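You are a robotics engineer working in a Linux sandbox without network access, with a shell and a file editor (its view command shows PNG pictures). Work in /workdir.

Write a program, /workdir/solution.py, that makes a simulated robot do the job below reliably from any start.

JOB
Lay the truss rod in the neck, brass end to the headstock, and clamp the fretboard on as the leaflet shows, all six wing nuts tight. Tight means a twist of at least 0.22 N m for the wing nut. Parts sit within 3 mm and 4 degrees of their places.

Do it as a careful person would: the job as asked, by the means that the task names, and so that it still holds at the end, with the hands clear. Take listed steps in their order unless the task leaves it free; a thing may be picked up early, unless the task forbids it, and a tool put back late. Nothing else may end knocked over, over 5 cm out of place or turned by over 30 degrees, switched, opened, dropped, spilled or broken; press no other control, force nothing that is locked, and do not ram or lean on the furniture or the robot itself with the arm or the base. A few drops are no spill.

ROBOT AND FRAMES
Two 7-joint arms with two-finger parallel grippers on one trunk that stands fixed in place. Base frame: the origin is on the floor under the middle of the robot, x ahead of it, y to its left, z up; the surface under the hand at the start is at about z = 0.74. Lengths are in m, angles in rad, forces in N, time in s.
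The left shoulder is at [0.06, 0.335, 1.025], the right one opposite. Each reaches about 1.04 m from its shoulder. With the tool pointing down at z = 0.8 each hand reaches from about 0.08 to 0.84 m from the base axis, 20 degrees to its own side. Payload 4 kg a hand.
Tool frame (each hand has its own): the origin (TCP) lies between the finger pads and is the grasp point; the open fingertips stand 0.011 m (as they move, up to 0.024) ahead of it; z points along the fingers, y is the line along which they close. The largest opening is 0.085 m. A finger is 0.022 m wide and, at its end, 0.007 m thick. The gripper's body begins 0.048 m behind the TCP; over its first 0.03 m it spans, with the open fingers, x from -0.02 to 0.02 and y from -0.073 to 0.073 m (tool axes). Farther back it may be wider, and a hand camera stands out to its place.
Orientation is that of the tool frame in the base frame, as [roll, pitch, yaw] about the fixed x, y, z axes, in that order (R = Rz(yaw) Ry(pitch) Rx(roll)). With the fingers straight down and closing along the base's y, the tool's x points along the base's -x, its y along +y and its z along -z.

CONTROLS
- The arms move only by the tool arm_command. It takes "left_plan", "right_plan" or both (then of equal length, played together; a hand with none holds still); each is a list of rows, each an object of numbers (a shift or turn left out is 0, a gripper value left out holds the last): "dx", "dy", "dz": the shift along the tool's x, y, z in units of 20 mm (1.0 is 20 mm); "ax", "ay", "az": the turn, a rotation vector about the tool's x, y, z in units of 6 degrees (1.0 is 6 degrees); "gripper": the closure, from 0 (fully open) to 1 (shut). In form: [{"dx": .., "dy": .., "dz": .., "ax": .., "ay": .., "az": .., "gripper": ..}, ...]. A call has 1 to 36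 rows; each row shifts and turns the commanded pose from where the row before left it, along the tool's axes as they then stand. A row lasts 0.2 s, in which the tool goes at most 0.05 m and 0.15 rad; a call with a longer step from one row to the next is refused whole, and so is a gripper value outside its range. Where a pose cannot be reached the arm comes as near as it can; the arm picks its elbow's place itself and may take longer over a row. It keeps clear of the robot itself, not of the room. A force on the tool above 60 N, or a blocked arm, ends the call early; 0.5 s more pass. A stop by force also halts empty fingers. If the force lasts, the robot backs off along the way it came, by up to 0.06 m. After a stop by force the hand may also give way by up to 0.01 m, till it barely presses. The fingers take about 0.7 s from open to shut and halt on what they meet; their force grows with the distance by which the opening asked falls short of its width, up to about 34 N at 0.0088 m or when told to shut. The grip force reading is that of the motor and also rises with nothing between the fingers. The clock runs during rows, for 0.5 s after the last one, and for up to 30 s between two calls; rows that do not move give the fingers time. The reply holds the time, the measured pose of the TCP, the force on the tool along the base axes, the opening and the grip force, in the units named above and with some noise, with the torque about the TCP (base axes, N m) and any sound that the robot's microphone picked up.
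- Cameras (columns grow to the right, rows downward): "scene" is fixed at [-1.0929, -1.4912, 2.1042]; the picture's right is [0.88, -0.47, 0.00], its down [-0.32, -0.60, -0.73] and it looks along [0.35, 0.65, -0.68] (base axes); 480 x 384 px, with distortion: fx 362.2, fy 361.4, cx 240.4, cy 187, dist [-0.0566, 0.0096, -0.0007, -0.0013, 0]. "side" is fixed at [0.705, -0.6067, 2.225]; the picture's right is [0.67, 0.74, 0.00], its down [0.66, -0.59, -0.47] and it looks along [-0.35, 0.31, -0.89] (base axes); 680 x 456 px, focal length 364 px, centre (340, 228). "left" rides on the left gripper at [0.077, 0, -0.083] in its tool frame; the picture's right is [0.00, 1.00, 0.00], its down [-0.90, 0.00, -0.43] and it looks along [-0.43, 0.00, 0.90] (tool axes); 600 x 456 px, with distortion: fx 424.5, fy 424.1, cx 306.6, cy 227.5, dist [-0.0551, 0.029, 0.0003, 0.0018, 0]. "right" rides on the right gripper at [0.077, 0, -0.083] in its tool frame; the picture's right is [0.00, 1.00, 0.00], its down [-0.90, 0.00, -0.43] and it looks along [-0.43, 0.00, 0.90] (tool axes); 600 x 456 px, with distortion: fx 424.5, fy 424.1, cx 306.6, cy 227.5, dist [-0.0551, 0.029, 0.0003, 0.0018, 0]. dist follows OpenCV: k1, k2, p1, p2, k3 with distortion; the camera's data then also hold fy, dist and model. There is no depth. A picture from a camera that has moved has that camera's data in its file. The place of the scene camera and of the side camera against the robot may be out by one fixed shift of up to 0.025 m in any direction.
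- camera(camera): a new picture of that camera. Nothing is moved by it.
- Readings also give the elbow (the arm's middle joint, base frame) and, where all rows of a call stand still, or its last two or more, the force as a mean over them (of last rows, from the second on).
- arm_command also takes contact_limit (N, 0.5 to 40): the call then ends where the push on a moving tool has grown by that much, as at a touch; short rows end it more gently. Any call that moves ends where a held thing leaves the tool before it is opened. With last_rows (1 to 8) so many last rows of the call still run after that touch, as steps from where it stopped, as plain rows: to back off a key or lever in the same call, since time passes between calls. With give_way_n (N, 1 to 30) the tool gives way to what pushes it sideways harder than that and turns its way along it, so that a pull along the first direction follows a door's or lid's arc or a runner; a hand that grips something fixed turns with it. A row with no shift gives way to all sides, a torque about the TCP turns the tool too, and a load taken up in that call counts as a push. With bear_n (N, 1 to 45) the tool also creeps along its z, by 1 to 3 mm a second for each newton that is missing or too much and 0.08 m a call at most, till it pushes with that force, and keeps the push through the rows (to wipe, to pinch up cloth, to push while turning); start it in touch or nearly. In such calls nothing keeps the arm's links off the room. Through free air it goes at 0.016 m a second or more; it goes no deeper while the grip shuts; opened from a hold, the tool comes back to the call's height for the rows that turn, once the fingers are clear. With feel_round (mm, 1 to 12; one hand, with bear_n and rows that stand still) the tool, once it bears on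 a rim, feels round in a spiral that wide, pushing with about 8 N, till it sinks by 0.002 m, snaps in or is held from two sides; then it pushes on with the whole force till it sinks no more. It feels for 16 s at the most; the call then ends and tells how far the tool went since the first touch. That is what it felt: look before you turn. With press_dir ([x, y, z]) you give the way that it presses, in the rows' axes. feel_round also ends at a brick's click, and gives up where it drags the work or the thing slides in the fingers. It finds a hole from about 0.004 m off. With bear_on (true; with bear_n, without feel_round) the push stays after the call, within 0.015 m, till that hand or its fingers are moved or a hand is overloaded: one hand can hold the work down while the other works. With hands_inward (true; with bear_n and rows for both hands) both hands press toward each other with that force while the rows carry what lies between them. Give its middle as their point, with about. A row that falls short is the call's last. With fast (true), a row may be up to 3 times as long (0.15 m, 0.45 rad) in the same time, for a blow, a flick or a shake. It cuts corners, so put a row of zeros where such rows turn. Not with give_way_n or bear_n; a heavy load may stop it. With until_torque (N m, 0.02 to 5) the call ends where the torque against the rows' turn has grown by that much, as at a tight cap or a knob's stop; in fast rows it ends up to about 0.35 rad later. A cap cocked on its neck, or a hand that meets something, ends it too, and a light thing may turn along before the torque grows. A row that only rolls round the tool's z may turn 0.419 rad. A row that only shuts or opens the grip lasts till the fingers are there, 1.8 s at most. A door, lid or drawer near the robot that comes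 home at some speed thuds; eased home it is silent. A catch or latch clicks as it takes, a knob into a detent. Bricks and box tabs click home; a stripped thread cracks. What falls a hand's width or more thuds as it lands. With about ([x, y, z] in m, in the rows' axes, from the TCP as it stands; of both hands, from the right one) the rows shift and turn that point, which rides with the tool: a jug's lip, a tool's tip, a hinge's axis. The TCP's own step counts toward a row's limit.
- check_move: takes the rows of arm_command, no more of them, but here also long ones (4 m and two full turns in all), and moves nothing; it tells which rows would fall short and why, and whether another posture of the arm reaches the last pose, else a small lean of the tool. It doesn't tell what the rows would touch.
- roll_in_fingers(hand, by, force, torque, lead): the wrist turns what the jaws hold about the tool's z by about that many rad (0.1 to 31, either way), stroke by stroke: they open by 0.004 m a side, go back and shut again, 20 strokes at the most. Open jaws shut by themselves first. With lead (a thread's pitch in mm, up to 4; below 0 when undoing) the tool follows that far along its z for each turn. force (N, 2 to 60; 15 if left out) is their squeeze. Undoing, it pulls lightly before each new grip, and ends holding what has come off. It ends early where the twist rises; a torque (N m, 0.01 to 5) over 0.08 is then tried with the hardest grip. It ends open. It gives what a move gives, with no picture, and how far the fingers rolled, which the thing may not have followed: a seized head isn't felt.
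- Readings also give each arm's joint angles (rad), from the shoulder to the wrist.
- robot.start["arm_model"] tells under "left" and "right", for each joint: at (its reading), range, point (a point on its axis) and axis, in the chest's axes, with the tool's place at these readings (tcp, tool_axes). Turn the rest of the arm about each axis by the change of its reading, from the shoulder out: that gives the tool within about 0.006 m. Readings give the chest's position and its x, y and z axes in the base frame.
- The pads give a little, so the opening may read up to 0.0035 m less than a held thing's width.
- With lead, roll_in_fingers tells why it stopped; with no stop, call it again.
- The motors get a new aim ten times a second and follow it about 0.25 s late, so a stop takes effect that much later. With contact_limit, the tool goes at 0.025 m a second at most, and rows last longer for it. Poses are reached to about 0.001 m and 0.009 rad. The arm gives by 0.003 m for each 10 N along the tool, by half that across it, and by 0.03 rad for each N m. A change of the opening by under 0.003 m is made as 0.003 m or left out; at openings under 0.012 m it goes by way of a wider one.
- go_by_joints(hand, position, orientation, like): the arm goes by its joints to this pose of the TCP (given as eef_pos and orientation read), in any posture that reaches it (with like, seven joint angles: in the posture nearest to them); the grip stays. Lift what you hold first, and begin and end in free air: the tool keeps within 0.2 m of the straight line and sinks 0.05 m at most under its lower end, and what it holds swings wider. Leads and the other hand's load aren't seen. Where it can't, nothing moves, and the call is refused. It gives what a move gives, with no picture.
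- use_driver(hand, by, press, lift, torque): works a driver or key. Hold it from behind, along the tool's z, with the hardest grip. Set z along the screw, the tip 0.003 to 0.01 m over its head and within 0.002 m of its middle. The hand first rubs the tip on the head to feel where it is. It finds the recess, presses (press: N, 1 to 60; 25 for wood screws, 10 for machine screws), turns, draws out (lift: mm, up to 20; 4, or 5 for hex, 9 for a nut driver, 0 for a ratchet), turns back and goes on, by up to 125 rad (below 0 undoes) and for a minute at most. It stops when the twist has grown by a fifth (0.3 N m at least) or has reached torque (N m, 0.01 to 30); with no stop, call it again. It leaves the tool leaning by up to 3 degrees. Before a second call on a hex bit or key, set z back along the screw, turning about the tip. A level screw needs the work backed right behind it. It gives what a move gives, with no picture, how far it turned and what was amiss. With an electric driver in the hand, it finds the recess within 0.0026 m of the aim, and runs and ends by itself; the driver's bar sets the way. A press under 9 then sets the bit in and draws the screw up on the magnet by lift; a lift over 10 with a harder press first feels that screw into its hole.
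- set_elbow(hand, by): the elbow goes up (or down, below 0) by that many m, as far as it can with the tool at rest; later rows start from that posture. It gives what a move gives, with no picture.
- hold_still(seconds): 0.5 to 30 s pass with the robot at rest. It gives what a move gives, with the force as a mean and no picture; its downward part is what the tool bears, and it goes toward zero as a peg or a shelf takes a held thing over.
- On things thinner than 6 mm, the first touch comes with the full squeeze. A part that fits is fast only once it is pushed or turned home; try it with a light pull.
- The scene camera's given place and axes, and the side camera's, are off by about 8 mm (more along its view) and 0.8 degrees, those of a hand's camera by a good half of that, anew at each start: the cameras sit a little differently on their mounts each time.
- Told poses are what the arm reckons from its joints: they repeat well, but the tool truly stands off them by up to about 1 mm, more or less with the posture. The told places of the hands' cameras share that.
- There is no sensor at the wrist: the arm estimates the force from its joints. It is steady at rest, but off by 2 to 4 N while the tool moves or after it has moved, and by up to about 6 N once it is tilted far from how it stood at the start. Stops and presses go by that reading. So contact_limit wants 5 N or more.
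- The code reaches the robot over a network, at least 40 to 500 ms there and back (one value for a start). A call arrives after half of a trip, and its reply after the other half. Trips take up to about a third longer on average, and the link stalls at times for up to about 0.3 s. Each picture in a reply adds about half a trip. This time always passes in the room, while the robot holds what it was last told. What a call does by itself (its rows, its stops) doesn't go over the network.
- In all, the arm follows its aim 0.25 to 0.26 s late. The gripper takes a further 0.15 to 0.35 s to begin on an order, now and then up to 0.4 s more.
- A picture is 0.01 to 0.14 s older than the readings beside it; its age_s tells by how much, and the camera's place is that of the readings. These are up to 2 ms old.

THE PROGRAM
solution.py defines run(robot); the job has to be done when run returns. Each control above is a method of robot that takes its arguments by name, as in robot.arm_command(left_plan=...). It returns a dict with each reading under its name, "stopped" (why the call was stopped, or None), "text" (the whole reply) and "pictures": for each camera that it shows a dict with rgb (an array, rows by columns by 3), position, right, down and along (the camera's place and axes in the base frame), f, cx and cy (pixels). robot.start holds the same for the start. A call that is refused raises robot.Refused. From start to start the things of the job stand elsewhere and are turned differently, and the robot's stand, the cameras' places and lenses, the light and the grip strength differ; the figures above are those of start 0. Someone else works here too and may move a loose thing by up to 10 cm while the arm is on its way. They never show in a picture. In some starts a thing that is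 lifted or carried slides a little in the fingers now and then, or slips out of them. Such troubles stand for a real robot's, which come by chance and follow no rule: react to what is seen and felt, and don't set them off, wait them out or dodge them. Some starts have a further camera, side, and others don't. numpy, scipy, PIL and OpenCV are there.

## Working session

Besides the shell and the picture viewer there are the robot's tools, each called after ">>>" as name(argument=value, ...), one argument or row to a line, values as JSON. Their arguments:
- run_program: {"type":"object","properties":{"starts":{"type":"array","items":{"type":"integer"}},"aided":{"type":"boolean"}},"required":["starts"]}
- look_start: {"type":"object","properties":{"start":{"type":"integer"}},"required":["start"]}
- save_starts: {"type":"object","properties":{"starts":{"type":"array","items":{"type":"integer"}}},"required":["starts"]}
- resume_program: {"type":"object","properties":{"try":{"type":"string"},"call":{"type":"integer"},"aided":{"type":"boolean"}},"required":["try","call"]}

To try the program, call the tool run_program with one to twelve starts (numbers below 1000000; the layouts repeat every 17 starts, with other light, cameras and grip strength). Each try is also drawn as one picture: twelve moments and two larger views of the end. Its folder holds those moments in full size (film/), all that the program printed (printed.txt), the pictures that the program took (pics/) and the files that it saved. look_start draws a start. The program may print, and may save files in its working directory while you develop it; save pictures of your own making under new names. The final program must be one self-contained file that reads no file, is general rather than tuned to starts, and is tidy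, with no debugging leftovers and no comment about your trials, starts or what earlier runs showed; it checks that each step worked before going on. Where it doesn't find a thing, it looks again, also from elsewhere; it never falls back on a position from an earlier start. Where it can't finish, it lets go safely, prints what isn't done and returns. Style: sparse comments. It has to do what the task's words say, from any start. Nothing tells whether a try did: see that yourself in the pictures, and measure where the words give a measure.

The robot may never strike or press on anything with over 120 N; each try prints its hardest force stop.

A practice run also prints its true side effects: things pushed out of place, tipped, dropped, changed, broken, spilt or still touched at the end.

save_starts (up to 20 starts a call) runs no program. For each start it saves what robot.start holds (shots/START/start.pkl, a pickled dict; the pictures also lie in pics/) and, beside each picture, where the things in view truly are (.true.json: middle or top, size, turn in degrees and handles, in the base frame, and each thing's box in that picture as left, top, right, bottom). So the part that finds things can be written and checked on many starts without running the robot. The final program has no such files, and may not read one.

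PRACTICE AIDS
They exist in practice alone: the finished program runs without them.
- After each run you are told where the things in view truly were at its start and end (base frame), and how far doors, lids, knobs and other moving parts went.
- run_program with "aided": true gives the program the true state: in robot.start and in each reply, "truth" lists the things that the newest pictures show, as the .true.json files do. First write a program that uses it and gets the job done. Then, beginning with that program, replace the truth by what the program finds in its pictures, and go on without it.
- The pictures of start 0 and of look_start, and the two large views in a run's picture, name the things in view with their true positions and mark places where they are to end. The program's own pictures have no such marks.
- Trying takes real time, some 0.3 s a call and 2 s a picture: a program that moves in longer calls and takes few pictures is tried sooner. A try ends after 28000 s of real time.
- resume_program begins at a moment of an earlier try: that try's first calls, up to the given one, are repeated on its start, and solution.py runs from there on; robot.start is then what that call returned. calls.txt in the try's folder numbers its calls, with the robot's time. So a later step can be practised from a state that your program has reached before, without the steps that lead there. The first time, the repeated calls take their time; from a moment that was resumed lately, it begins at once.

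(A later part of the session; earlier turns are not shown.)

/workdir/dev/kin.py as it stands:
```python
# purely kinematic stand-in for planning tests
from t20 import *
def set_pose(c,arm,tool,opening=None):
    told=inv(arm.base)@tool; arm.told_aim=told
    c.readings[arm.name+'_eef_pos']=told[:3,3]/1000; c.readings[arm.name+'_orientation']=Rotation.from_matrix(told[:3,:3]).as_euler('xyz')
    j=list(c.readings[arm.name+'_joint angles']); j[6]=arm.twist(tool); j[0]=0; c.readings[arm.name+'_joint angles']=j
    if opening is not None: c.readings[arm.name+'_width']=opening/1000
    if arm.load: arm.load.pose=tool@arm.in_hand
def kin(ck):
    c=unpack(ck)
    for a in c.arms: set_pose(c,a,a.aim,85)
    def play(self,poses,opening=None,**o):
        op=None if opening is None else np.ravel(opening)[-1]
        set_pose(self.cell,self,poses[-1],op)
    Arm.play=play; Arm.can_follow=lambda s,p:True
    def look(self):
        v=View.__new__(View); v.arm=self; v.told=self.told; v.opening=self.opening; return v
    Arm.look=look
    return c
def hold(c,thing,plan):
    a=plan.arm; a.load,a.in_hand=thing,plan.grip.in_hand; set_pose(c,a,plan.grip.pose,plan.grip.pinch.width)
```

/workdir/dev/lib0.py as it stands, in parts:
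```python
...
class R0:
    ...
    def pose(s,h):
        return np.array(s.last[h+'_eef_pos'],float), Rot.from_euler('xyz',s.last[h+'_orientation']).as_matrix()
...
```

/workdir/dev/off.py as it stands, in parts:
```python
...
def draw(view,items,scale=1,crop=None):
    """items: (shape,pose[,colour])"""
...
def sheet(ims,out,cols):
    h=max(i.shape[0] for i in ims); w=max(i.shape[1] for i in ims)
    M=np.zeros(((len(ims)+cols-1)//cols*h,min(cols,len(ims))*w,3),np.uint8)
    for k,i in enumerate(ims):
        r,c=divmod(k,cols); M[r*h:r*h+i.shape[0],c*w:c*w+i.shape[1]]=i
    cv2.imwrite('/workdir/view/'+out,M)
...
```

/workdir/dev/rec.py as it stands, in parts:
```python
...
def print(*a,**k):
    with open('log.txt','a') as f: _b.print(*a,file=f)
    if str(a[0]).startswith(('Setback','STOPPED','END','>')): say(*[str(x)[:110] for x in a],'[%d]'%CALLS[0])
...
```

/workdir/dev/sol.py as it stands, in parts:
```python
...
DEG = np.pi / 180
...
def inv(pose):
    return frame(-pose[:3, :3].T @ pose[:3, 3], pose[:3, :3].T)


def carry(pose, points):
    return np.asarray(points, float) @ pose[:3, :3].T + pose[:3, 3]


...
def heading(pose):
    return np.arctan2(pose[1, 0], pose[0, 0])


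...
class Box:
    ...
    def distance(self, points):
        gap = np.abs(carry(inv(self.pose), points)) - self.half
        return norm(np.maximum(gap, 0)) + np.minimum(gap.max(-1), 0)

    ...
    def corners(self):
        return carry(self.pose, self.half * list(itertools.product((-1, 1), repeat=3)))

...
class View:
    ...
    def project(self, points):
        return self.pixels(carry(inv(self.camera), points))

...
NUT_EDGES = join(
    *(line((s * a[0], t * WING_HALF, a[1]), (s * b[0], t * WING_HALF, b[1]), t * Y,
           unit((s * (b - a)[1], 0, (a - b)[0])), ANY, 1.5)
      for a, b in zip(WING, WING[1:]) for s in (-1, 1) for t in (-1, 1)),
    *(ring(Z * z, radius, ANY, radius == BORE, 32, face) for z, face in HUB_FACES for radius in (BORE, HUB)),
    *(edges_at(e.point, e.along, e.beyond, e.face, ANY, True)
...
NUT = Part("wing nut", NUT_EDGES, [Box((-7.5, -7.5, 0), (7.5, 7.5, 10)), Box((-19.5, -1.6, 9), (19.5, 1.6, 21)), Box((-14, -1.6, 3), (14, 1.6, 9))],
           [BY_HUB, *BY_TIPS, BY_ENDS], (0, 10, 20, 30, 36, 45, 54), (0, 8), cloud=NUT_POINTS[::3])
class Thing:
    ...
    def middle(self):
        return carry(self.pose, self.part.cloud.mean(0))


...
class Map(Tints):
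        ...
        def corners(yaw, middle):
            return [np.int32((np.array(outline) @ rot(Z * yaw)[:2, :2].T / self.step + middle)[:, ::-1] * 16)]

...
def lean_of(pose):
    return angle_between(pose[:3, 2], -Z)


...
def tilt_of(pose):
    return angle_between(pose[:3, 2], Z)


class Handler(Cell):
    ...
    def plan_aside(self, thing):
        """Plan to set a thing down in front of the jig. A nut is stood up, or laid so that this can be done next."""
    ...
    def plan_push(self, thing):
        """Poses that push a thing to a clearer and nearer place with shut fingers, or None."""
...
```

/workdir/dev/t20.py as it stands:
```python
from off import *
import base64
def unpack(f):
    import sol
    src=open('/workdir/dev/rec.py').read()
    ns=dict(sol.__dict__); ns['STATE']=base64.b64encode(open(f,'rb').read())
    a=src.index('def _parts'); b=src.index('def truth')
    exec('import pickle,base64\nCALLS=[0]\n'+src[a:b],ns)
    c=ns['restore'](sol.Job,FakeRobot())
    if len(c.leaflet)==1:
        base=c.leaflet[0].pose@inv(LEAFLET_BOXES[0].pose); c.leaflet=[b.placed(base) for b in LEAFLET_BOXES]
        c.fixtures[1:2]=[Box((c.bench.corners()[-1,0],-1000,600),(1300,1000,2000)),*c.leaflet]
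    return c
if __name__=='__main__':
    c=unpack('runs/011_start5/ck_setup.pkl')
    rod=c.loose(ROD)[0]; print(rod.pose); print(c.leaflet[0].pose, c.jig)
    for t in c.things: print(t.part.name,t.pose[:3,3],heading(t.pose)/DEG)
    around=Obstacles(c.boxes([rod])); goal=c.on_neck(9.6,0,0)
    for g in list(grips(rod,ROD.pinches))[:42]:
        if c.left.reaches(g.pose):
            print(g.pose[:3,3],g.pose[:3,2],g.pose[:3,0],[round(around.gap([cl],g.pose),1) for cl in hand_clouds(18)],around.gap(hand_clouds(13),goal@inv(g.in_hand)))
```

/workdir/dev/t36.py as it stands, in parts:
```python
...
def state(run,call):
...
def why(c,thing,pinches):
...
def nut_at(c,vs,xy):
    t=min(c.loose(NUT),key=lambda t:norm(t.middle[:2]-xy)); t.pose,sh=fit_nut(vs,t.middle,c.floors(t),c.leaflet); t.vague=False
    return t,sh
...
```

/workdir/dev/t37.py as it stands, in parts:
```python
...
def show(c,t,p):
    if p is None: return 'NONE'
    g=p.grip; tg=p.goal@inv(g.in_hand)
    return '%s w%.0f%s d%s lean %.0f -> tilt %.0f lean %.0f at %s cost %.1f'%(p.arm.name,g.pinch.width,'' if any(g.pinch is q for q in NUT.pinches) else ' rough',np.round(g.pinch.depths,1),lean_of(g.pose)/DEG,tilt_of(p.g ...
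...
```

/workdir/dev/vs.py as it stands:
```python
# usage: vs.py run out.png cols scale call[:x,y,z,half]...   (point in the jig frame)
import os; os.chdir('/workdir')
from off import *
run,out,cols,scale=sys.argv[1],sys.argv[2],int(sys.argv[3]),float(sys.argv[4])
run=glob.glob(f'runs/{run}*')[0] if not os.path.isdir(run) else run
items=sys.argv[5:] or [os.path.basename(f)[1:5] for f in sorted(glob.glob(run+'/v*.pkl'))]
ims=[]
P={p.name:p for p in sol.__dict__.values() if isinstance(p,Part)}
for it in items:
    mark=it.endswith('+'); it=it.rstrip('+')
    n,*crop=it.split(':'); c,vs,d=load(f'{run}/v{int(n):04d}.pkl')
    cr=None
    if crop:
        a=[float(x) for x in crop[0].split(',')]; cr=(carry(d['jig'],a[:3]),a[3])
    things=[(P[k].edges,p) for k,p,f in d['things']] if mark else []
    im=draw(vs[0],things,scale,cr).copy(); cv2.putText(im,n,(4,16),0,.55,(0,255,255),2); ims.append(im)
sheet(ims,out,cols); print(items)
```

View /workdir/view/a.png

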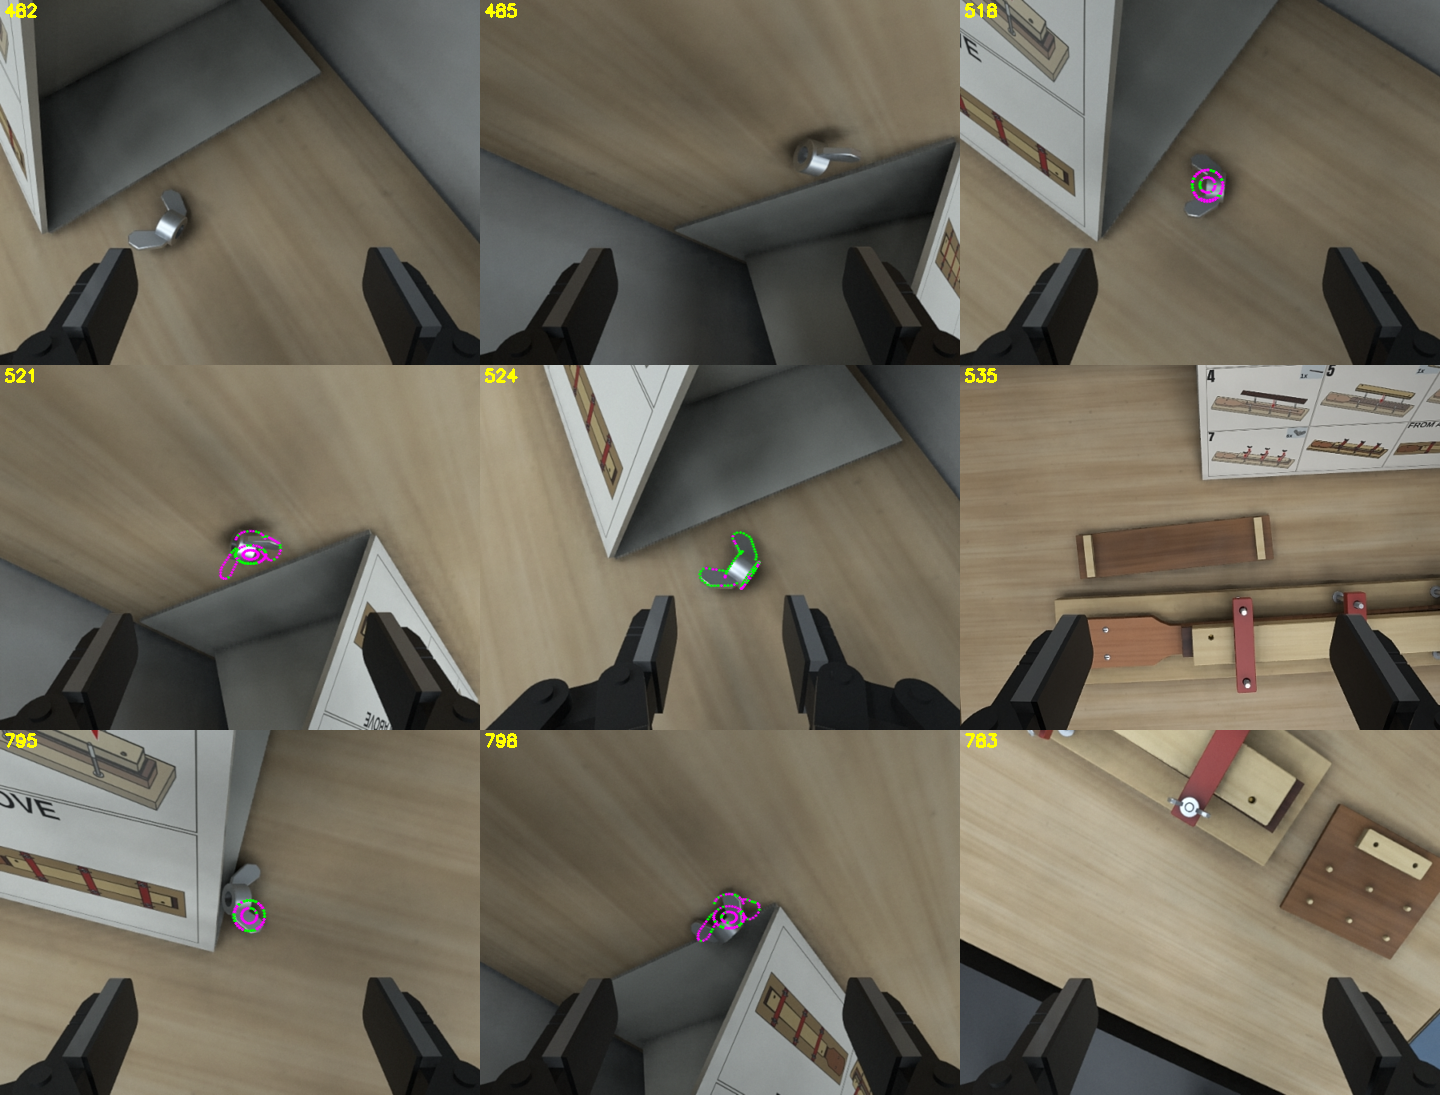

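```bash
cd /workdir; cat dev/t36.py; cat dev/t37.py; cat dev/off.py; ls runs/050_start45/ck*
```

```text
from kin import *
from collections import Counter
import os
def state(run,call):
    run=glob.glob('runs/'+run+'*')[0]
    cks=[f for f in sorted(glob.glob(run+'/ck_*.pkl')) if pickle.load(open(f,'rb'))['calls']<=call]
    c=kin(cks[-1]); fs=[f for f in sorted(glob.glob(run+'/v*.pkl')) if int(f[-8:-4])<=call]
    vs=[load(f,c)[1][0] for f in fs[-2:]]; d=pickle.load(open(fs[-1],'rb'))
    P={p.name:p for p in sol.__dict__.values() if isinstance(p,Part)}
    c.things=[]
    for n,p,f in d['things']:
        t=Thing(P[n],p,n=='wing nut' and not f and np.allclose(p[:3,:3],np.eye(3))); t.fitted=f; c.things.append(t)
    return c,vs
def names(c,thing):
    n=['bench','wall']+['leaflet']*len(c.leaflet)+['jig']*10+['rest']*3
    for t in c.things:
        if t is not thing: n+=[t.part.name.split()[-1]]*len(t.boxes)
    return n+['self']*len(thing.boxes)
def why(c,thing,pinches):
    others=c.boxes([thing]); around,with_it=Obstacles(others),Obstacles(others+thing.boxes); R=Counter(); N=names(c,thing)
    for g in grips(thing,pinches or thing.part.pinches,c.level):
        for arm in c.arms:
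            w='%.0f '%g.pinch.width
            if not arm.reaches(g.pose): R[w+'reach']+=1; continue
            wide,shut=hand_clouds(round(g.opening)),hand_clouds(round(g.pinch.width))
            if around.gap(shut,g.pose,1)<.9 or with_it.gap(wide,g.pose,1)<.9:
                k={N[i]+str(j) for i,b in enumerate(others+thing.boxes) for j in range(len(wide)) if min(Obstacles([b]).gap(wide[j:j+1],g.pose,1),Obstacles([b]).gap(shut[j:j+1],g.pose,1) if i<len(others) else 1)<.9}
                R[w+'hit '+','.join(sorted(k))]+=1; continue
            ways=[w for w in (-g.pose[:3,2]*HOVER,Z*HOVER) if arm.reaches(shifted(g.pose,w),.6)]
            if not ways: R[w+'hover reach']+=1; continue
            if not [w for w in ways if all(with_it.gap(wide,shifted(g.pose,w*k/8),2)>min(.9*k,1.9) for k in range(1,9))]: R[w+'way hit']+=1; continue
            R[w+'ok']+=1
    return dict(R.most_common(10))
def nut_at(c,vs,xy):
    t=min(c.loose(NUT),key=lambda t:norm(t.middle[:2]-xy)); t.pose,sh=fit_nut(vs,t.middle,c.floors(t),c.leaflet); t.vague=False
    return t,sh
if __name__=='__main__':
  ims=[]
  for run,call,xy in (('042_start18',1113,(921,-142)),('042_start20',1094,(825,-185)),('042_start20',1070,(517,-390)),('042_start25',987,(807,-65)),('042_start26',955,(572,-482)),('042_start26',919,(488,-369)),('042_start28',998,(885,-150)),('042_start18',401,(754,-60))):
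    c,vs=state(run,call); t,sh=nut_at(c,vs,xy)
    print(run,t.middle.round(),'share %.2f yaw %.0f tilt %.0f roll %.0f'%(sh,heading(t.pose)/DEG,tilt_of(t.pose)/DEG,np.arcsin(t.pose[2,0])/DEG),'leaflet',c.leaflet[0].corners()[:,0].min().round(),why(c,t,None))
    ims.append(draw(vs[0],[(NUT_EDGES,t.pose)],1.5,(t.middle,120)))
  sheet(ims,'a.png',4)
from t36 import *
def show(c,t,p):
    if p is None: return 'NONE'
    g=p.grip; tg=p.goal@inv(g.in_hand)
    return '%s w%.0f%s d%s lean %.0f -> tilt %.0f lean %.0f at %s cost %.1f'%(p.arm.name,g.pinch.width,'' if any(g.pinch is q for q in NUT.pinches) else ' rough',np.round(g.pinch.depths,1),lean_of(g.pose)/DEG,tilt_of(p.goal)/DEG,lean_of(tg)/DEG,p.goal[:2,3].round(),p.cost)
CASES=(('042_start18',1113,(921,-142)),('042_start20',1094,(825,-185)),('042_start20',1070,(517,-390)),('042_start25',987,(807,-65)),('042_start26',955,(572,-482)),('042_start26',919,(488,-369)),('042_start28',998,(885,-150)),('042_start18',401,(754,-60)),('043_start34',431,(560,-158)),('043_start26',377,(397,0)),('043_start26',290,(489,-380)),('043_start26',326,(573,-481)))
def one(k):
    run,call,xy=CASES[k]
    c,vs=state(run,call); t,sh=nut_at(c,vs,xy); out=[run+' %s tilt %.0f'%(t.middle.round(),tilt_of(t.pose)/DEG)]
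    for _ in range(4):
        t0=time.time(); p=c.plan_aside(t); out.append('   %.1fs '%(time.time()-t0)+show(c,t,p))
        if p is None: out.append('   push %s'%str((lambda q:q and ((q[1]-q[0])[:3,3].round(),round(lean_of(q[0])/DEG)))(c.plan_push(t))))
        if p is None or tilt_of(p.goal)<.1: break
        t.pose=shifted(p.goal,-Z*1.5)@flat(0,0,0,20*DEG*(abs(tilt_of(p.goal)-np.pi/2)<.1 and abs(p.goal[2,0])<.1))
    return '\n'.join(out)
if __name__=='__main__':
    from multiprocessing import Pool
    for o in Pool(2).map(one,range(len(CASES))): print(o)
import sys,pickle,glob,json,time; sys.path.insert(0,'/workdir/dev')
from sol import *
import sol
np.set_printoptions(precision=2,suppress=True,linewidth=200)
class FakeRobot:
    def __init__(s): s.start=pickle.load(open('/workdir/shots/0/start.pkl','rb'))
def load(f,c=None):
    d=pickle.load(open(f,'rb'))
    if c is None:
        c=Cell(FakeRobot())
        for n,a in d['arms'].items(): getattr(c,n).__dict__.update(a)
    vs=[]
    for v in d['views']:
        w=View.__new__(View); w.__dict__.update(v); w.rgb=cv2.imdecode(v['png'],1); w.arm=getattr(c,v['arm']); vs.append(w)
    return c,vs,d
def draw(view,items,scale=1,crop=None):
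    """items: (shape,pose[,colour])"""
    im=cv2.resize(view.rgb[...,::-1].copy(),None,fx=scale,fy=scale,interpolation=cv2.INTER_CUBIC)
    for it in items:
        for t in traces([view],it[0],it[1],2):
            for uv,a in zip(t.uv,t.agreement(it[1])):
                p=(uv+.5)*scale-.5
                cv2.circle(im,(int(p[0]*16),int(p[1]*16)),12,(0,255,0) if a>.5 else (255,0,255),-1,cv2.LINE_AA,4)
    if crop is not None:
        p,h=crop; u,v=np.int32(view.project(np.array([p]))[0]*scale); h=int(h*scale)
        im=cv2.copyMakeBorder(im,h,h,h,h,0); u=int(np.clip(u,0,600*scale)); v=int(np.clip(v,0,456*scale)); im=im[v:v+2*h,u:u+2*h]
    return im
def sheet(ims,out,cols):
    h=max(i.shape[0] for i in ims); w=max(i.shape[1] for i in ims)
    M=np.zeros(((len(ims)+cols-1)//cols*h,min(cols,len(ims))*w,3),np.uint8)
    for k,i in enumerate(ims):
        r,c=divmod(k,cols); M[r*h:r*h+i.shape[0],c*w:c*w+i.shape[1]]=i
    cv2.imwrite('/workdir/view/'+out,M)
def groups(views,shape,pose,key,reach=4):
    G={}
    for t in traces(views,shape,pose,reach):
        m=t.misses(pose); P=carry(pose,t.points); 
        e=t.edges; out=np.where((((t.view.camera[:3,3]-P)@pose[:3,:3]*e.face).sum(1)>0)[:,None],e.beyond,e.face)
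        g=((t.view.project(carry(pose,t.points+out*.1))-t.uv)*t.across).sum(1)*10
        for k in range(len(m)):
            if t.weight[k]>.5 and g[k]>.5*424/norm(P[k]-t.view.camera[:3,3]): G.setdefault(key(pick(e,k)),[]).append(-m[k]/g[k])
    return {k:(round(float(np.median(v)),2),len(v)) for k,v in sorted(G.items(),key=str) if len(v)>2}
def ortho(view,pose,x0,x1,y0,y1,s,grid=10):
    xs,ys=np.meshgrid(np.arange(x0,x1,1/s),np.arange(y1,y0,-1/s)); P=carry(pose,np.c_[xs.ravel(),ys.ravel(),0*xs.ravel()])
    uv=view.project(P).reshape(*xs.shape,2).astype(np.float32)
    im=cv2.remap(view.rgb,uv[...,0],uv[...,1],cv2.INTER_CUBIC)[...,::-1].copy()
    for x in range(-(-x0//grid)*grid,x1,grid):
        for y in range(-(-y0//grid)*grid,y1,grid): cv2.circle(im,(int((x-x0)*s),int((y1-y)*s)),2 if x==0 or y==0 else 1,(0,0,255),-1)
    return im
runs/050_start45/ck_00.pkl
runs/050_start45/ck_01.pkl
runs/050_start45/ck_02.pkl
runs/050_start45/ck_03.pkl
runs/050_start45/ck_04.pkl
runs/050_start45/ck_05.pkl
runs/050_start45/ck_06.pkl
runs/050_start45/ck_07.pkl
runs/050_start45/ck_08.pkl
runs/050_start45/ck_09.pkl
runs/050_start45/ck_10.pkl
runs/050_start45/ck_11.pkl
runs/050_start45/ck_12.pkl
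runs/050_start45/ck_13.pkl
```

```bash
cd /workdir/dev; cat kin.py; cat > t52.py <<'E'
from t36 import *
from t37 import show
os.chdir('/workdir')
def drawbox(im,v,b,scale,col=(0,0,255)):
    C=b.corners()
    for i in range(8):
        for j in range(i):
            if bin(i^j).count('1')==1:
                P=np.linspace(C[i],C[j],80); L=carry(inv(v.camera),P); ok=(L[:,2]>30)&(np.abs(L[:,:2]/np.maximum(L[:,2:],1)).max(1)<.9)
                for p in v.project(P[ok]): cv2.circle(im,(int(p[0]*scale),int(p[1]*scale)),1,col,-1)
ims=[]
for call,xy in ((521,(855,-155)),(798,(828,-130))):
    c,vs=state('050_start45',call); t,sh=nut_at(c,vs,xy)
    L=c.leaflet[1].pose; 
    print(t.middle.round(),sh,'yaw %.0f tilt %.0f roll %.0f'%(heading(t.pose)/DEG,tilt_of(t.pose)/DEG,np.arcsin(t.pose[2,0])/DEG),why(c,t,None))
    cloud=carry(t.pose,NUT.cloud); print([b.distance(cloud).min().round(1) for b in c.leaflet], 'leaflet',L[:3,3].round(),heading(L)/DEG, carry(inv(L),t.middle).round())
    print(show(c,t,c.plan_aside(t))); q=c.plan_push(t); print(q and ((q[1]-q[0])[:3,3].round(),round(lean_of(q[0])/DEG)))
    for v in vs:
        im=draw(v,[(NUT_EDGES,t.pose)],1.2).copy()
        for b in c.leaflet: drawbox(im,v,b,1.2)
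        ims.append(im)
sheet(ims,'a.png',2)
E
python3 t52.py
```

```text
# purely kinematic stand-in for planning tests
from t20 import *
def set_pose(c,arm,tool,opening=None):
    told=inv(arm.base)@tool; arm.told_aim=told
    c.readings[arm.name+'_eef_pos']=told[:3,3]/1000; c.readings[arm.name+'_orientation']=Rotation.from_matrix(told[:3,:3]).as_euler('xyz')
    j=list(c.readings[arm.name+'_joint angles']); j[6]=arm.twist(tool); j[0]=0; c.readings[arm.name+'_joint angles']=j
    if opening is not None: c.readings[arm.name+'_width']=opening/1000
    if arm.load: arm.load.pose=tool@arm.in_hand
def kin(ck):
    c=unpack(ck)
    for a in c.arms: set_pose(c,a,a.aim,85)
    def play(self,poses,opening=None,**o):
        op=None if opening is None else np.ravel(opening)[-1]
        set_pose(self.cell,self,poses[-1],op)
    Arm.play=play; Arm.can_follow=lambda s,p:True
    def look(self):
        v=View.__new__(View); v.arm=self; v.told=self.told; v.opening=self.opening; return v
    Arm.look=look
    return c
def hold(c,thing,plan):
    a=plan.arm; a.load,a.in_hand=thing,plan.grip.in_hand; set_pose(c,a,plan.grip.pose,plan.grip.pinch.width)
[ 856. -155.  748.] 0.7292343593154132 yaw -150 tilt 90 roll 17 {'18 reach': 723, '38 reach': 156, '18 hit leaflet0,leaflet1,leaflet3': 21, '18 hit leaflet0,leaflet1': 19, '18 hit bench0,leaflet0,leaflet1': 12, '18 hit bench0,leaflet0,leaflet1,leaflet3': 8, '18 hit bench3,leaflet0': 5, '18 hit leaflet0': 5, '38 hit bench0,leaflet0,leaflet1,leaflet2,leaflet3,leaflet4': 4, '38 hit bench0,bench3,leaflet0,leaflet1,leaflet2,leaflet3,leaflet4': 4}
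[np.float64(9.3), np.float64(29.2)] leaflet [942.  88. 790.] 89.99999999999999 [-243.   87.  -42.]
right w31 rough d[7.  4.5 3. ] lean 45 -> tilt 90 lean 45 at [397.  75.] cost 3.3
(array([-52., -14.,   0.]), 35)
[ 828. -130.  747.] 0.8544512041058655 yaw 17 tilt 120 roll 0 {'39 reach': 180, '18 reach': 48}
[np.float64(-8.6), np.float64(47.2)] leaflet [942.  88. 790.] 89.99999999999999 [-218.  115.  -42.]
NONE
None
```

View /workdir/view/a.png

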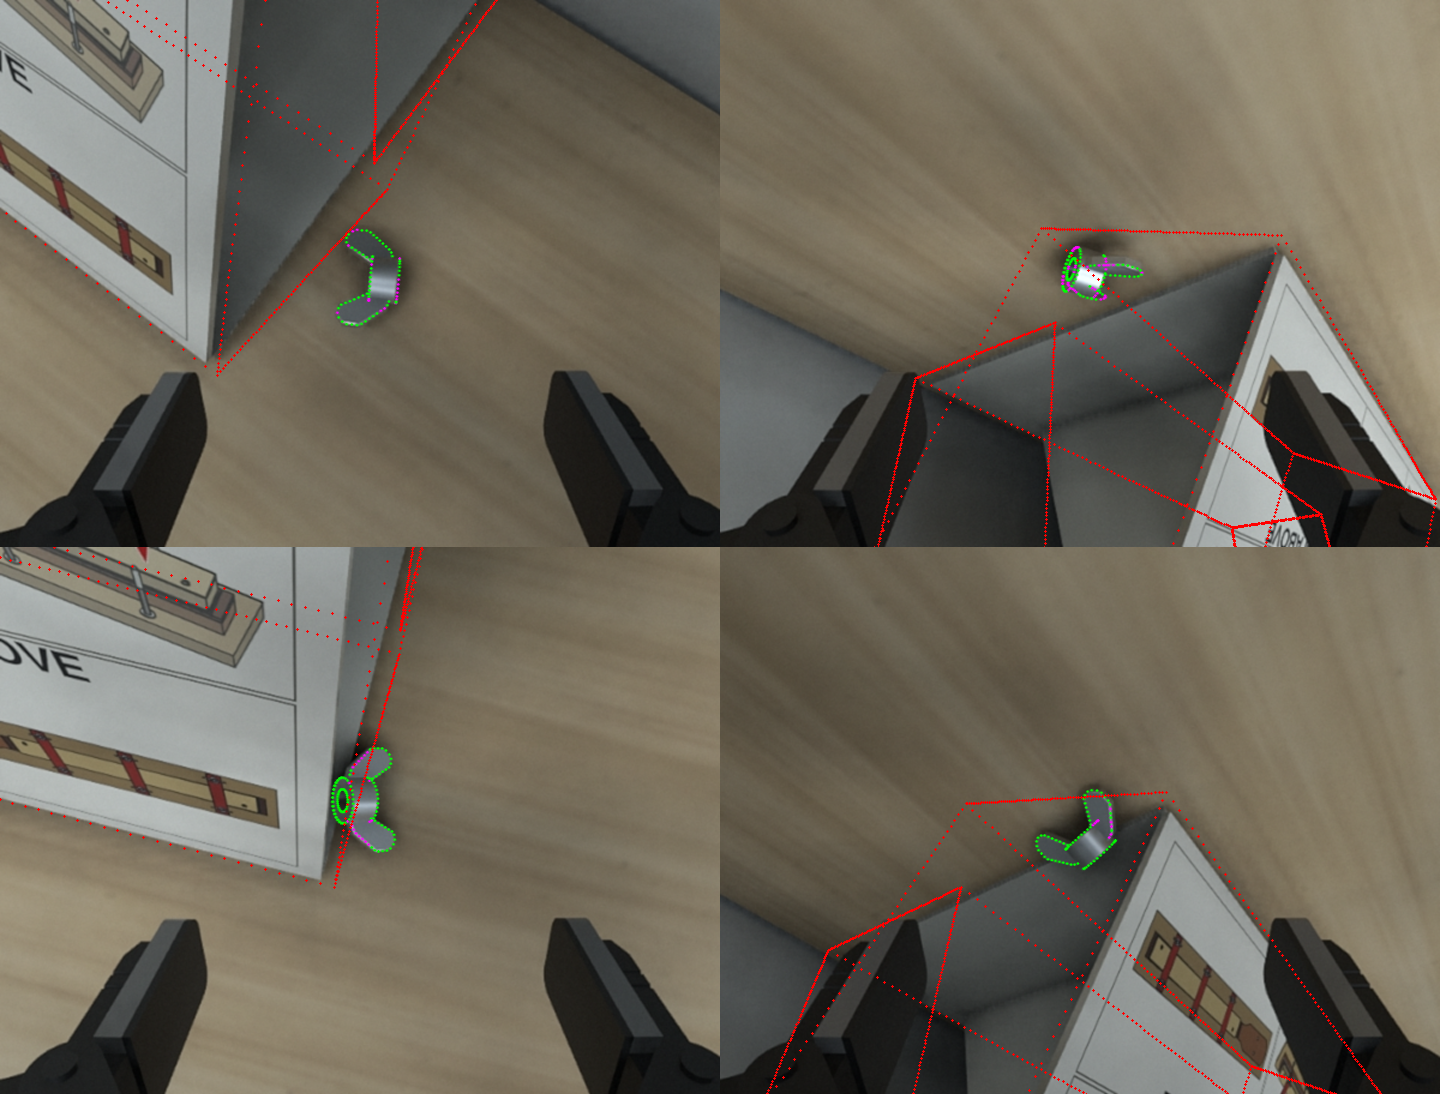

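```bash
cd /workdir; cat dev/gstat2.py; python3 dev/gstat2.py 044 050 | tail -60
```

```text
import glob,re,sys
for f in sorted(sum((glob.glob('runs/%s_start*/log.txt'%p) for p in sys.argv[1:]),[]),key=lambda f:int(f.split('start')[1][:-8])):
    L=open(f).read().split('\n'); S={}
    for i,l in enumerate(L):
        m=re.search(r'take (.*?) \[(.*?)\] yaw (\S+) tilt (\S+) (\w+): width (\d+)( ROUGH)? open \d+ lean (\d+)',l)
        if not m: continue
        res='.'
        for n in L[i+1:i+9]:
            if 'take ' in n or n.startswith('##'): break
            if n.startswith('Setback'): res='S' if 'slipped' in n else 'C' if 'closed' in n else 'm'; break
            q=re.search(r'slid (\S+)',n)
            if q and float(q[1])>(4 if m[1] in('pin','wing nut','clamp bar') else 7) and 'views' in n and res=='.': res='s'
        key='firm' if m[1]!='wing nut' or m[6] in('17','18') and not m[7] else 'rough' if m[7] else m[6]
        S[key]=S.get(key,'')+res
    print(f[5:16],' '.join('%s %-*s'%(k,w,S.get(k,'')) for k,w in (('firm',26),('38',10),('39',9),('rough',3))))
044_start25 firm .....m...........          38 ....       39 ....      rough    
044_start26 firm ...ss...........           38 ..S.       39 ...       rough .. 
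044_start34 firm m.......s........          38 S...       39 ..S.      rough    
044_start35 firm .S..s.s...........         38 .Cmmm...C  39 .m        rough ...
044_start36 firm ...s...s..S.....           38 SS.S.      39 .....     rough S. 
044_start37 firm m................          38 ....       39 m.        rough ...
044_start38 firm ...s............           38 ...        39 ....      rough    
044_start39 firm .......S.........          38 C.         39 .....S    rough S  
044_start40 firm ......m.........           38 .          39 .....     rough    
044_start41 firm ...s............           38 ...        39 ....      rough    
044_start42 firm .............S.S...        38 S..S.      39 ....      rough .  
044_start43 firm ................           38 ...C.      39 ...       rough .. 
050_start44 firm ...............            38 .          39 .....     rough    
050_start45 firm ...............            38 ...        39 ..        rough .C 
050_start46 firm .....m.........            38 ...        39 ......    rough    
050_start47 firm ...............            38 .          39 .....     rough    
050_start48 firm ..ss..........             38 ..         39 ....      rough .. 
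050_start49 firm ..s...............         38 ....       39 ..        rough    
050_start50 firm ................           38 m...       39 ....      rough    
050_start51 firm ..S.....s....m....         38 ..S..      39 ....      rough .  
050_start52 firm .........m.m......         38 C....      39 ..        rough ...
050_start53 firm ...s...s........           38 ..         39 .....     rough    
050_start54 firm ................           38 ....       39 ...       rough .. 
050_start55 firm ......s.........           38 ...        39 ....      rough    
```

```bash
cd /workdir; for s in 46 50 51 52 53; do echo "=== $s"; grep -n -B4 -A5 Setback runs/050_start$s/log.txt | cut -c1-210; done
```

```text
=== 46
32-   [206] lowered True: off [ 0.1 -0.3 -1.2] F [ 0.7 -0.8 -1.7]
33-   [213] seated caul True share 0.99 off 2.0 [-0.2  1.1 -1.  -0.1  0.   0.1]
34-## step 5 put call 214 t=384
35-  [217] take clamp bar [ 740.96 -133.87  751.96] yaw 89.2 tilt 0.0 right: width 25 open 37 lean 0 twist 1.3 stretch 712 cost 1.0 -> goal tilt 0 lean 0 twist -0.3
36:Setback: the clamp bar has moved.
37-   [250] stock boar(551,-403,745) bar(896,-381,746) bar(749,-465,746) bar(686,-216,746) nut(555,-568,751) nut(901,-469,751) nut(757,-354,751) nut(345,-81,751) nut(421,-348,751) nut(295,-403,751)
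38-  [253] take clamp bar [ 684.47 -215.93  751.67] yaw 91.3 tilt 0.0 right: width 25 open 37 lean 0 twist 1.4 stretch 638 cost 0.7 -> goal tilt 0 lean 0 twist -0.3
39-     got width 24.8
40-   [262] in hand, 1 views: share 0.67 slid 0.4 [-0.1 -0.1 -0.1 -0.   0.2 -0. ]
41-   [265] lowered True: off [ 0.1  0.1 -0.1] F [-0.5 -0.5  2.5]
=== 50
64-  [397] take wing nut [397.32  83.39 748.52] yaw -4.5 tilt 90.0 right: width 38 open 50 lean 54 twist 1.1 stretch 356 cost 2.8 -> goal tilt 0 lean 36 twist 0.8
65-     grazed after 1.9 F [ 0.2 -0.1  1.3]
66-     got width 38.1
67-   [420] locate wing nut False share 0.00 at [397.   0. 749.] moved 0.0
68:Setback: the wing nut is not where it was.
69-   [448] stock boar(555,-320,745) nut(569,-457,751) nut(787,-334,751) nut(845,-327,751) nut(312,36,751) nut(304,-239,751)
70-  [454] take wing nut [ 776.64 -334.86  748.35] yaw 95.1 tilt 90.0 right: width 39 open 51 lean 10 twist 0.1 stretch 676 cost 1.4 -> goal tilt 90 lean 10 twist -2.4
71-     got width 38.8
72-  [474] take wing nut [419.05  35.2  748.24] yaw -0.9 tilt 90.0 right: width 38 open 50 lean 54 twist 1.3 stretch 376 cost 2.7 -> goal tilt 0 lean 36 twist 0.9
73-     grazed after 1.6 F [-0.7  0.3  0.5]
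=== 51
13-   [119] seated pin True share 1.00 off 0.2 [ 0.  -0.1 -0.  -0.  -0.  -0. ]
14-## step 2 put call 120 t=204
15-  [126] take pin [ 605.34 -287.78  780.77] yaw 91.8 tilt 0.0 right: width 5 open 17 lean 24 twist -0.1 stretch 419 cost 1.5 -> goal tilt 0 lean 24 twist -0.1
16-   [132] stopped: stopped in row 5 (right hand): the held thing left the tool; the commanded pose is now the measured one
17:Setback: the pin slipped out of the fingers.
18-   [162] stock boar(561,-261,746) fret(697,350,760) caul(689,-138,752) bar(880,-213,746) bar(758,31,745) bar(759,-157,745) pin(606,-288,765) pin(605,-232,765) nut(434,-5,751) nut(547,-196,751) nut(693,-404,7
19-   [171] locate pin True share 0.45 at [ 603. -227.  749.] moved 17.3
20-> push pin False from [ 603. -227.  749.] to [ 603. -227.  749.]
21:Setback: the pin can't be taken where it lies.
22-   [189] stock boar(562,-261,746) fret(697,350,760) caul(690,-138,751) bar(881,-213,746) bar(759,31,745) bar(760,-157,746) pin(607,-287,765) pin(605,-232,765) nut(546,-192,751) nut(761,-270,751) nut(774,-332
23-  [195] take pin [ 605.52 -286.93  780.59] yaw 91.8 tilt 0.0 right: width 5 open 17 lean 24 twist -0.1 stretch 419 cost 1.5 -> goal tilt 0 lean 24 twist -0.1
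24-     got width 4.8
25-   [204] in hand, 1 views: share 0.49 slid 0.3 [-0.3  0.  -0.1 -0.   0.3 -0. ]
26-   [207] lowered True: off [ 0.3  0.2 -0.3] F [0.2 0.4 1.8]
--
94-  [649] take wing nut [397.11  75.   740.15] yaw 179.6 tilt 0.0 left: width 17 open 29 lean 0 twist 2.5 stretch 429 cost 0.9 -> goal tilt 0 lean 0 twist 0.1
95-     got width 16.8
96-   [659] in hand, 1 views: share 0.85 slid 2.9 [-1.  -0.8  1.3 -0.   2.4  0. ]
97-   [662] in hand, 2 views: share 0.80 slid 2.9 [-1.1 -0.5  0.5 -0.1  2.1 -0.1]
98:Setback: a wing nut has slid in the fingers.
99-   [666] unwound left [ 0.64  0.81  0.52  1.18 -0.39  1.24 -2.29] -> [-0.01  0.15  0.01  1.89 -0.06  0.26  0.07] at [ 633.  335. 1089.]
100-   [700] stock boar(561,-261,746) nut(396,76,751) nut(693,-404,751) nut(773,-333,751)
101-  [708] take wing nut [396.66  75.48 740.03] yaw -173.8 tilt 0.0 left: width 17 open 29 lean 0 twist 2.4 stretch 428 cost 0.9 -> goal tilt 0 lean 0 twist 0.1
102-     got width 16.8
103-   [718] in hand, 1 views: share 0.84 slid 2.1 [-1.4 -0.5  0.4 -0.   1.3  0. ]
--
106-     got width 17.2
107-  [775] take wing nut [392.41  83.13 748.25] yaw 0.4 tilt 90.0 right: width 38 open 50 lean 54 twist 1.2 stretch 372 cost 2.6 -> goal tilt 0 lean 36 twist 0.7
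108-     grazed after 1.2 F [ 0.3 -1.4  0.9]
109-   [784] stopped: stopped in row 5 (right hand): the held thing left the tool; the commanded pose is now the measured one
110:Setback: the wing nut slipped out of the fingers.
111-   [802] stock boar(561,-261,746) nut(694,-404,751) nut(397,57,751)
112-  [808] take wing nut [ 684.89 -396.47  748.33] yaw 44.2 tilt 90.0 right: width 39 open 51 lean 0 twist -0.7 stretch 640 cost 0.6 -> goal tilt 90 lean 0 twist 1.0
113-     got width 38.8
114-  [826] take wing nut [ 399.35 -134.38  748.31] yaw -178.8 tilt 90.0 left: width 38 open 50 lean 54 twist 1.0 stretch 394 cost 2.6 -> goal tilt 0 lean 36 twist 0.8
115-     grazed after 1.8 F [-2.2  1.   2.3]
=== 52
57-  [301] take wing nut [ 507.62 -248.48  757.2 ] yaw 133.7 tilt 90.0 right: width 18 open 30 lean 0 twist -1.0 stretch 468 cost 1.0 -> goal tilt 90 lean 8 twist 2.3
58-     got width 17.9
59-  [322] take wing nut [394.33  84.04 748.57] yaw 3.3 tilt 90.0 right: width 38 open 50 lean 54 twist 1.2 stretch 387 cost 2.6 -> goal tilt 0 lean 36 twist 0.8
60-     grazed after 2.7 F [-1.4  1.2 -0.3]
61:Setback: the jaws closed to 16 mm on the wing nut.
62-   [362] stock boar(536,-256,745) nut(755,-62,751) nut(586,-414,751) nut(919,-142,751) nut(386,130,751) nut(380,-388,751) nut(387,-269,751)
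63-   [370] locate wing nut True share 0.86 at [393. 127. 748.] moved 8.2
64-  [370] take wing nut [392.01 119.86 752.59] yaw 169.1 tilt 120.5 left: width 39 ROUGH open 51 lean 10 twist -1.8 stretch 379 cost 1.8 -> goal tilt 90 lean 21 twist 1.2
65-     got width 39.2
66-  [388] take wing nut [392.03  83.83 748.52] yaw 0.8 tilt 90.0 right: width 38 open 50 lean 54 twist 1.2 stretch 374 cost 2.6 -> goal tilt 0 lean 36 twist 0.7
--
70-     got width 16.8
71-   [422] in hand, 1 views: share 0.89 slid 2.8 [ 0.9 -0.4  2.3 -0.  -0.7  0. ]
72-   [424] unwound left [ 0.22  0.58  1.26  1.64 -0.57  1.35  0.62] -> [-0.    0.15  0.02  1.89 -0.05  0.26  0.06] at [ 633.  335. 1090.]
73-   [424] in hand, 1 views: share 0.89 slid 2.8 [ 0.8 -0.4  2.3 -0.  -0.7  0. ]
74:Setback: a wing nut has slid in the fingers.
75-   [448] stock boar(537,-256,746) nut(587,-413,751) nut(387,-270,751) nut(380,-386,751) nut(755,-64,751) nut(920,-144,751) nut(396,-1,751)
76-  [454] take wing nut [394.92  -1.99 740.32] yaw 32.1 tilt 0.0 right: width 17 open 29 lean 0 twist -0.2 stretch 475 cost 0.5 -> goal tilt 0 lean 0 twist -0.1
77-     got width 16.8
78-   [463] in hand, 1 views: share 0.93 slid 2.4 [ 1.2 -0.2  2.   0.  -0.1  0. ]
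79-   [465] unwound left [-0.37  0.35  0.26  1.62 -0.1   1.18  0.16] -> [-0.04  0.15 -0.02  1.89 -0.05  0.26  0.06] at [ 633.  335. 1089.]
--
90-   [557] vetoed: left (row 14: the arm would meet the other arm; short by 0.039 m and 0.227 rad; no clear posture reaches 
91-   [559] unwound left [ 0.13  0.48  1.03  1.64 -0.43  1.27  0.48] -> [-0.04  0.15 -0.02  1.89 -0.04  0.26  0.05] at [ 634.  335. 1090.]
92-   [560] vetoed: left (row 20: the arm would meet the other arm; short by 0.017 m and 0.105 rad; no clear posture reaches 
93-   [560] in hand, 1 views: share 0.62 slid 6.2 [-1.9 -0.1  5.6 -0.1 -1.   0. ]
94:Setback: a wing nut has slid in the fingers.
95-   [596] stock boar(536,-256,744) nut(586,-414,751) nut(395,1,751) nut(919,-142,751) nut(381,-388,751) nut(386,-269,751)
96-  [602] take wing nut [ 383.27 -279.84  748.83] yaw 166.0 tilt 90.0 right: width 39 open 51 lean 36 twist 0.7 stretch 450 cost 2.2 -> goal tilt 0 lean 54 twist 1.1
97-     got width 38.7
98-  [622] take wing nut [395.21 127.03 740.48] yaw -0.5 tilt 0.0 right: width 17 open 29 lean 0 twist 2.2 stretch 573 cost 0.9 -> goal tilt 0 lean 0 twist 0.0
99-     got width 16.8
=== 53
58-   [309] stopped: stopped in row 2 (right hand): it sank and bears again, or is held from two sides; the commanded pose is now the measured one
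59-   [309] felt round: moved [-0.1  0.  -0.8]
60-   [309] lowered False: off [-2.2 -2.8 13.2] F [ 0.4  1.  -1.5]
61-   [310] right rows 7 {} -> [549.09 204.16 868.13] lean 27 miss [ -2.91  -0.8  -17.72  -0.74   1.01   0.48] joints [ 1.41  1.19  1.21  1.   -0.8   1.09 -0.55] F [ -3.6   2.1 -20. ]
62:Setback: the right hand was stopped on its way: the arm fell short.
63-   [312] stopped: stopped in row 10 (right hand): the held thing left the tool; the commanded pose is now the measured one
64:Setback: the clamp bar slipped out of the fingers.
65-   [342] stock boar(555,-320,745) bar(555,199,837) nut(500,-462,751) nut(752,-462,751) nut(741,-194,751) nut(666,-503,751) nut(414,-381,751) nut(370,-214,751)
66-   [350] locate clamp bar True share 0.60 at [555. 198. 839.] moved 1.7
67-  [350] take clamp bar [554.33 197.99 844.67] yaw 171.5 tilt 10.4 left: width 25 open 37 lean 10 twist -0.1 stretch 479 cost 0.8 -> goal tilt 0 lean 0 twist -0.3
68-     got width 25.2
69-   [359] in hand, 1 views: share 0.75 slid 1.2 [-0.2  0.4  0.7  0.  -0.2  0.2]
```

```bash
cd /workdir; sed -n 46,74p runs/050_start53/log.txt | cut -c1-220; ls runs/050_start53/v*.pkl | sed 's/.*\/v//;s/.pkl//' | tr '\n' ' ' | cut -c250-420; grep -h "locate pin" runs/0[345]*/log.txt | cut -c1-100 | head -20
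```

```text
     got width 24.8
   [273] in hand, 1 views: share 0.62 slid 2.6 [-0.9 -0.6 -0.5  0.   1.8 -0.2]
   [276] in hand, 2 views: share 0.66 slid 0.9 [-0.3 -0.1  0.  -0.  -0.2 -0.1]
   [279] lowered True: off [ 0.8  0.3 -0.4] F [-0.5  1.  -1.8]
   [286] seated clamp bar True share 0.86 off 1.1 [ 1.   0.  -0.3  0.  -0.  -0. ]
## step 7 put call 287 t=581
  [292] take clamp bar [ 899.11 -296.6   750.75] yaw 101.3 tilt 0.0 right: width 25 open 69 lean 30 twist -0.8 stretch 716 cost 4.9 -> goal tilt 0 lean 30 twist -1.0
     got width 25.2
   [301] in hand, 1 views: share 0.04 slid 0.6 [ 0.3  0.  -0.4 -0.   0.1  0. ]
   [304] in hand, 2 views: share 0.49 slid 4.1 [-0.5 -0.4 -1.5  0.   2.5  0. ]
   [308] stopped: stopped in row 2 (right hand): it sank and bears again, or is held from two sides; the commanded pose is now the measured one
   [308] felt round: moved [-1.9 -3.2 -9.9]
   [309] stopped: stopped in row 2 (right hand): it sank and bears again, or is held from two sides; the commanded pose is now the measured one
   [309] felt round: moved [-0.1  0.  -0.8]
   [309] lowered False: off [-2.2 -2.8 13.2] F [ 0.4  1.  -1.5]
   [310] right rows 7 {} -> [549.09 204.16 868.13] lean 27 miss [ -2.91  -0.8  -17.72  -0.74   1.01   0.48] joints [ 1.41  1.19  1.21  1.   -0.8   1.09 -0.55] F [ -3.6   2.1 -20. ]
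Setback: the right hand was stopped on its way: the arm fell short.
   [312] stopped: stopped in row 10 (right hand): the held thing left the tool; the commanded pose is now the measured one
Setback: the clamp bar slipped out of the fingers.
   [342] stock boar(555,-320,745) bar(555,199,837) nut(500,-462,751) nut(752,-462,751) nut(741,-194,751) nut(666,-503,751) nut(414,-381,751) nut(370,-214,751)
   [350] locate clamp bar True share 0.60 at [555. 198. 839.] moved 1.7
  [350] take clamp bar [554.33 197.99 844.67] yaw 171.5 tilt 10.4 left: width 25 open 37 lean 10 twist -0.1 stretch 479 cost 0.8 -> goal tilt 0 lean 0 twist -0.3
     got width 25.2
   [359] in hand, 1 views: share 0.75 slid 1.2 [-0.2  0.4  0.7  0.  -0.2  0.2]
   [362] lowered True: off [ 0.1 -0.1  1.6] F [ 0.9 -1.1  1.1]
   [367] seated clamp bar True share 1.00 off 1.2 [-0.4 -0.3  0.6  0.  -0.4 -0.1]
## step 8 run_down call 368 t=754
  [376] take wing nut [ 378.64 -214.36  748.25] yaw -84.0 tilt 90.0 left: width 39 open 51 lean 30 twist 1.7 stretch 586 cost 2.5 -> goal tilt 0 lean 60 twist 1.2
     got width 38.8
 0223 0230 0236 0241 0247 0250 0260 0264 0267 0273 0276 0286 0292 0295 0301 0304 0319 0322 0325 0328 0333 0336 0339 0342 0347 0350 0353 0359 0367 0373 0376 0381 0397 0400 
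   [124] locate pin True share 0.65 at [ 571. -329.  766.] moved 1.0
   [97] locate pin True share 0.62 at [ 562. -274.  761.] moved 4.0
   [97] locate pin True share 0.57 at [ 605. -231.  762.] moved 3.5
   [131] locate pin True share 0.55 at [ 606. -287.  765.] moved 0.8
   [102] locate pin True share 0.69 at [ 590. -127.  766.] moved 1.2
   [171] locate pin True share 0.45 at [ 603. -227.  749.] moved 17.3
   [102] locate pin True share 0.66 at [ 600. -242.  766.] moved 1.2
```

```bash
cd /workdir; python3 dev/vs.py 050_start53 a.png 3 0.8 292+ 295+ 301+ 304+ 347+ 350+
```

```text
['292+', '295+', '301+', '304+', '347+', '350+']
```

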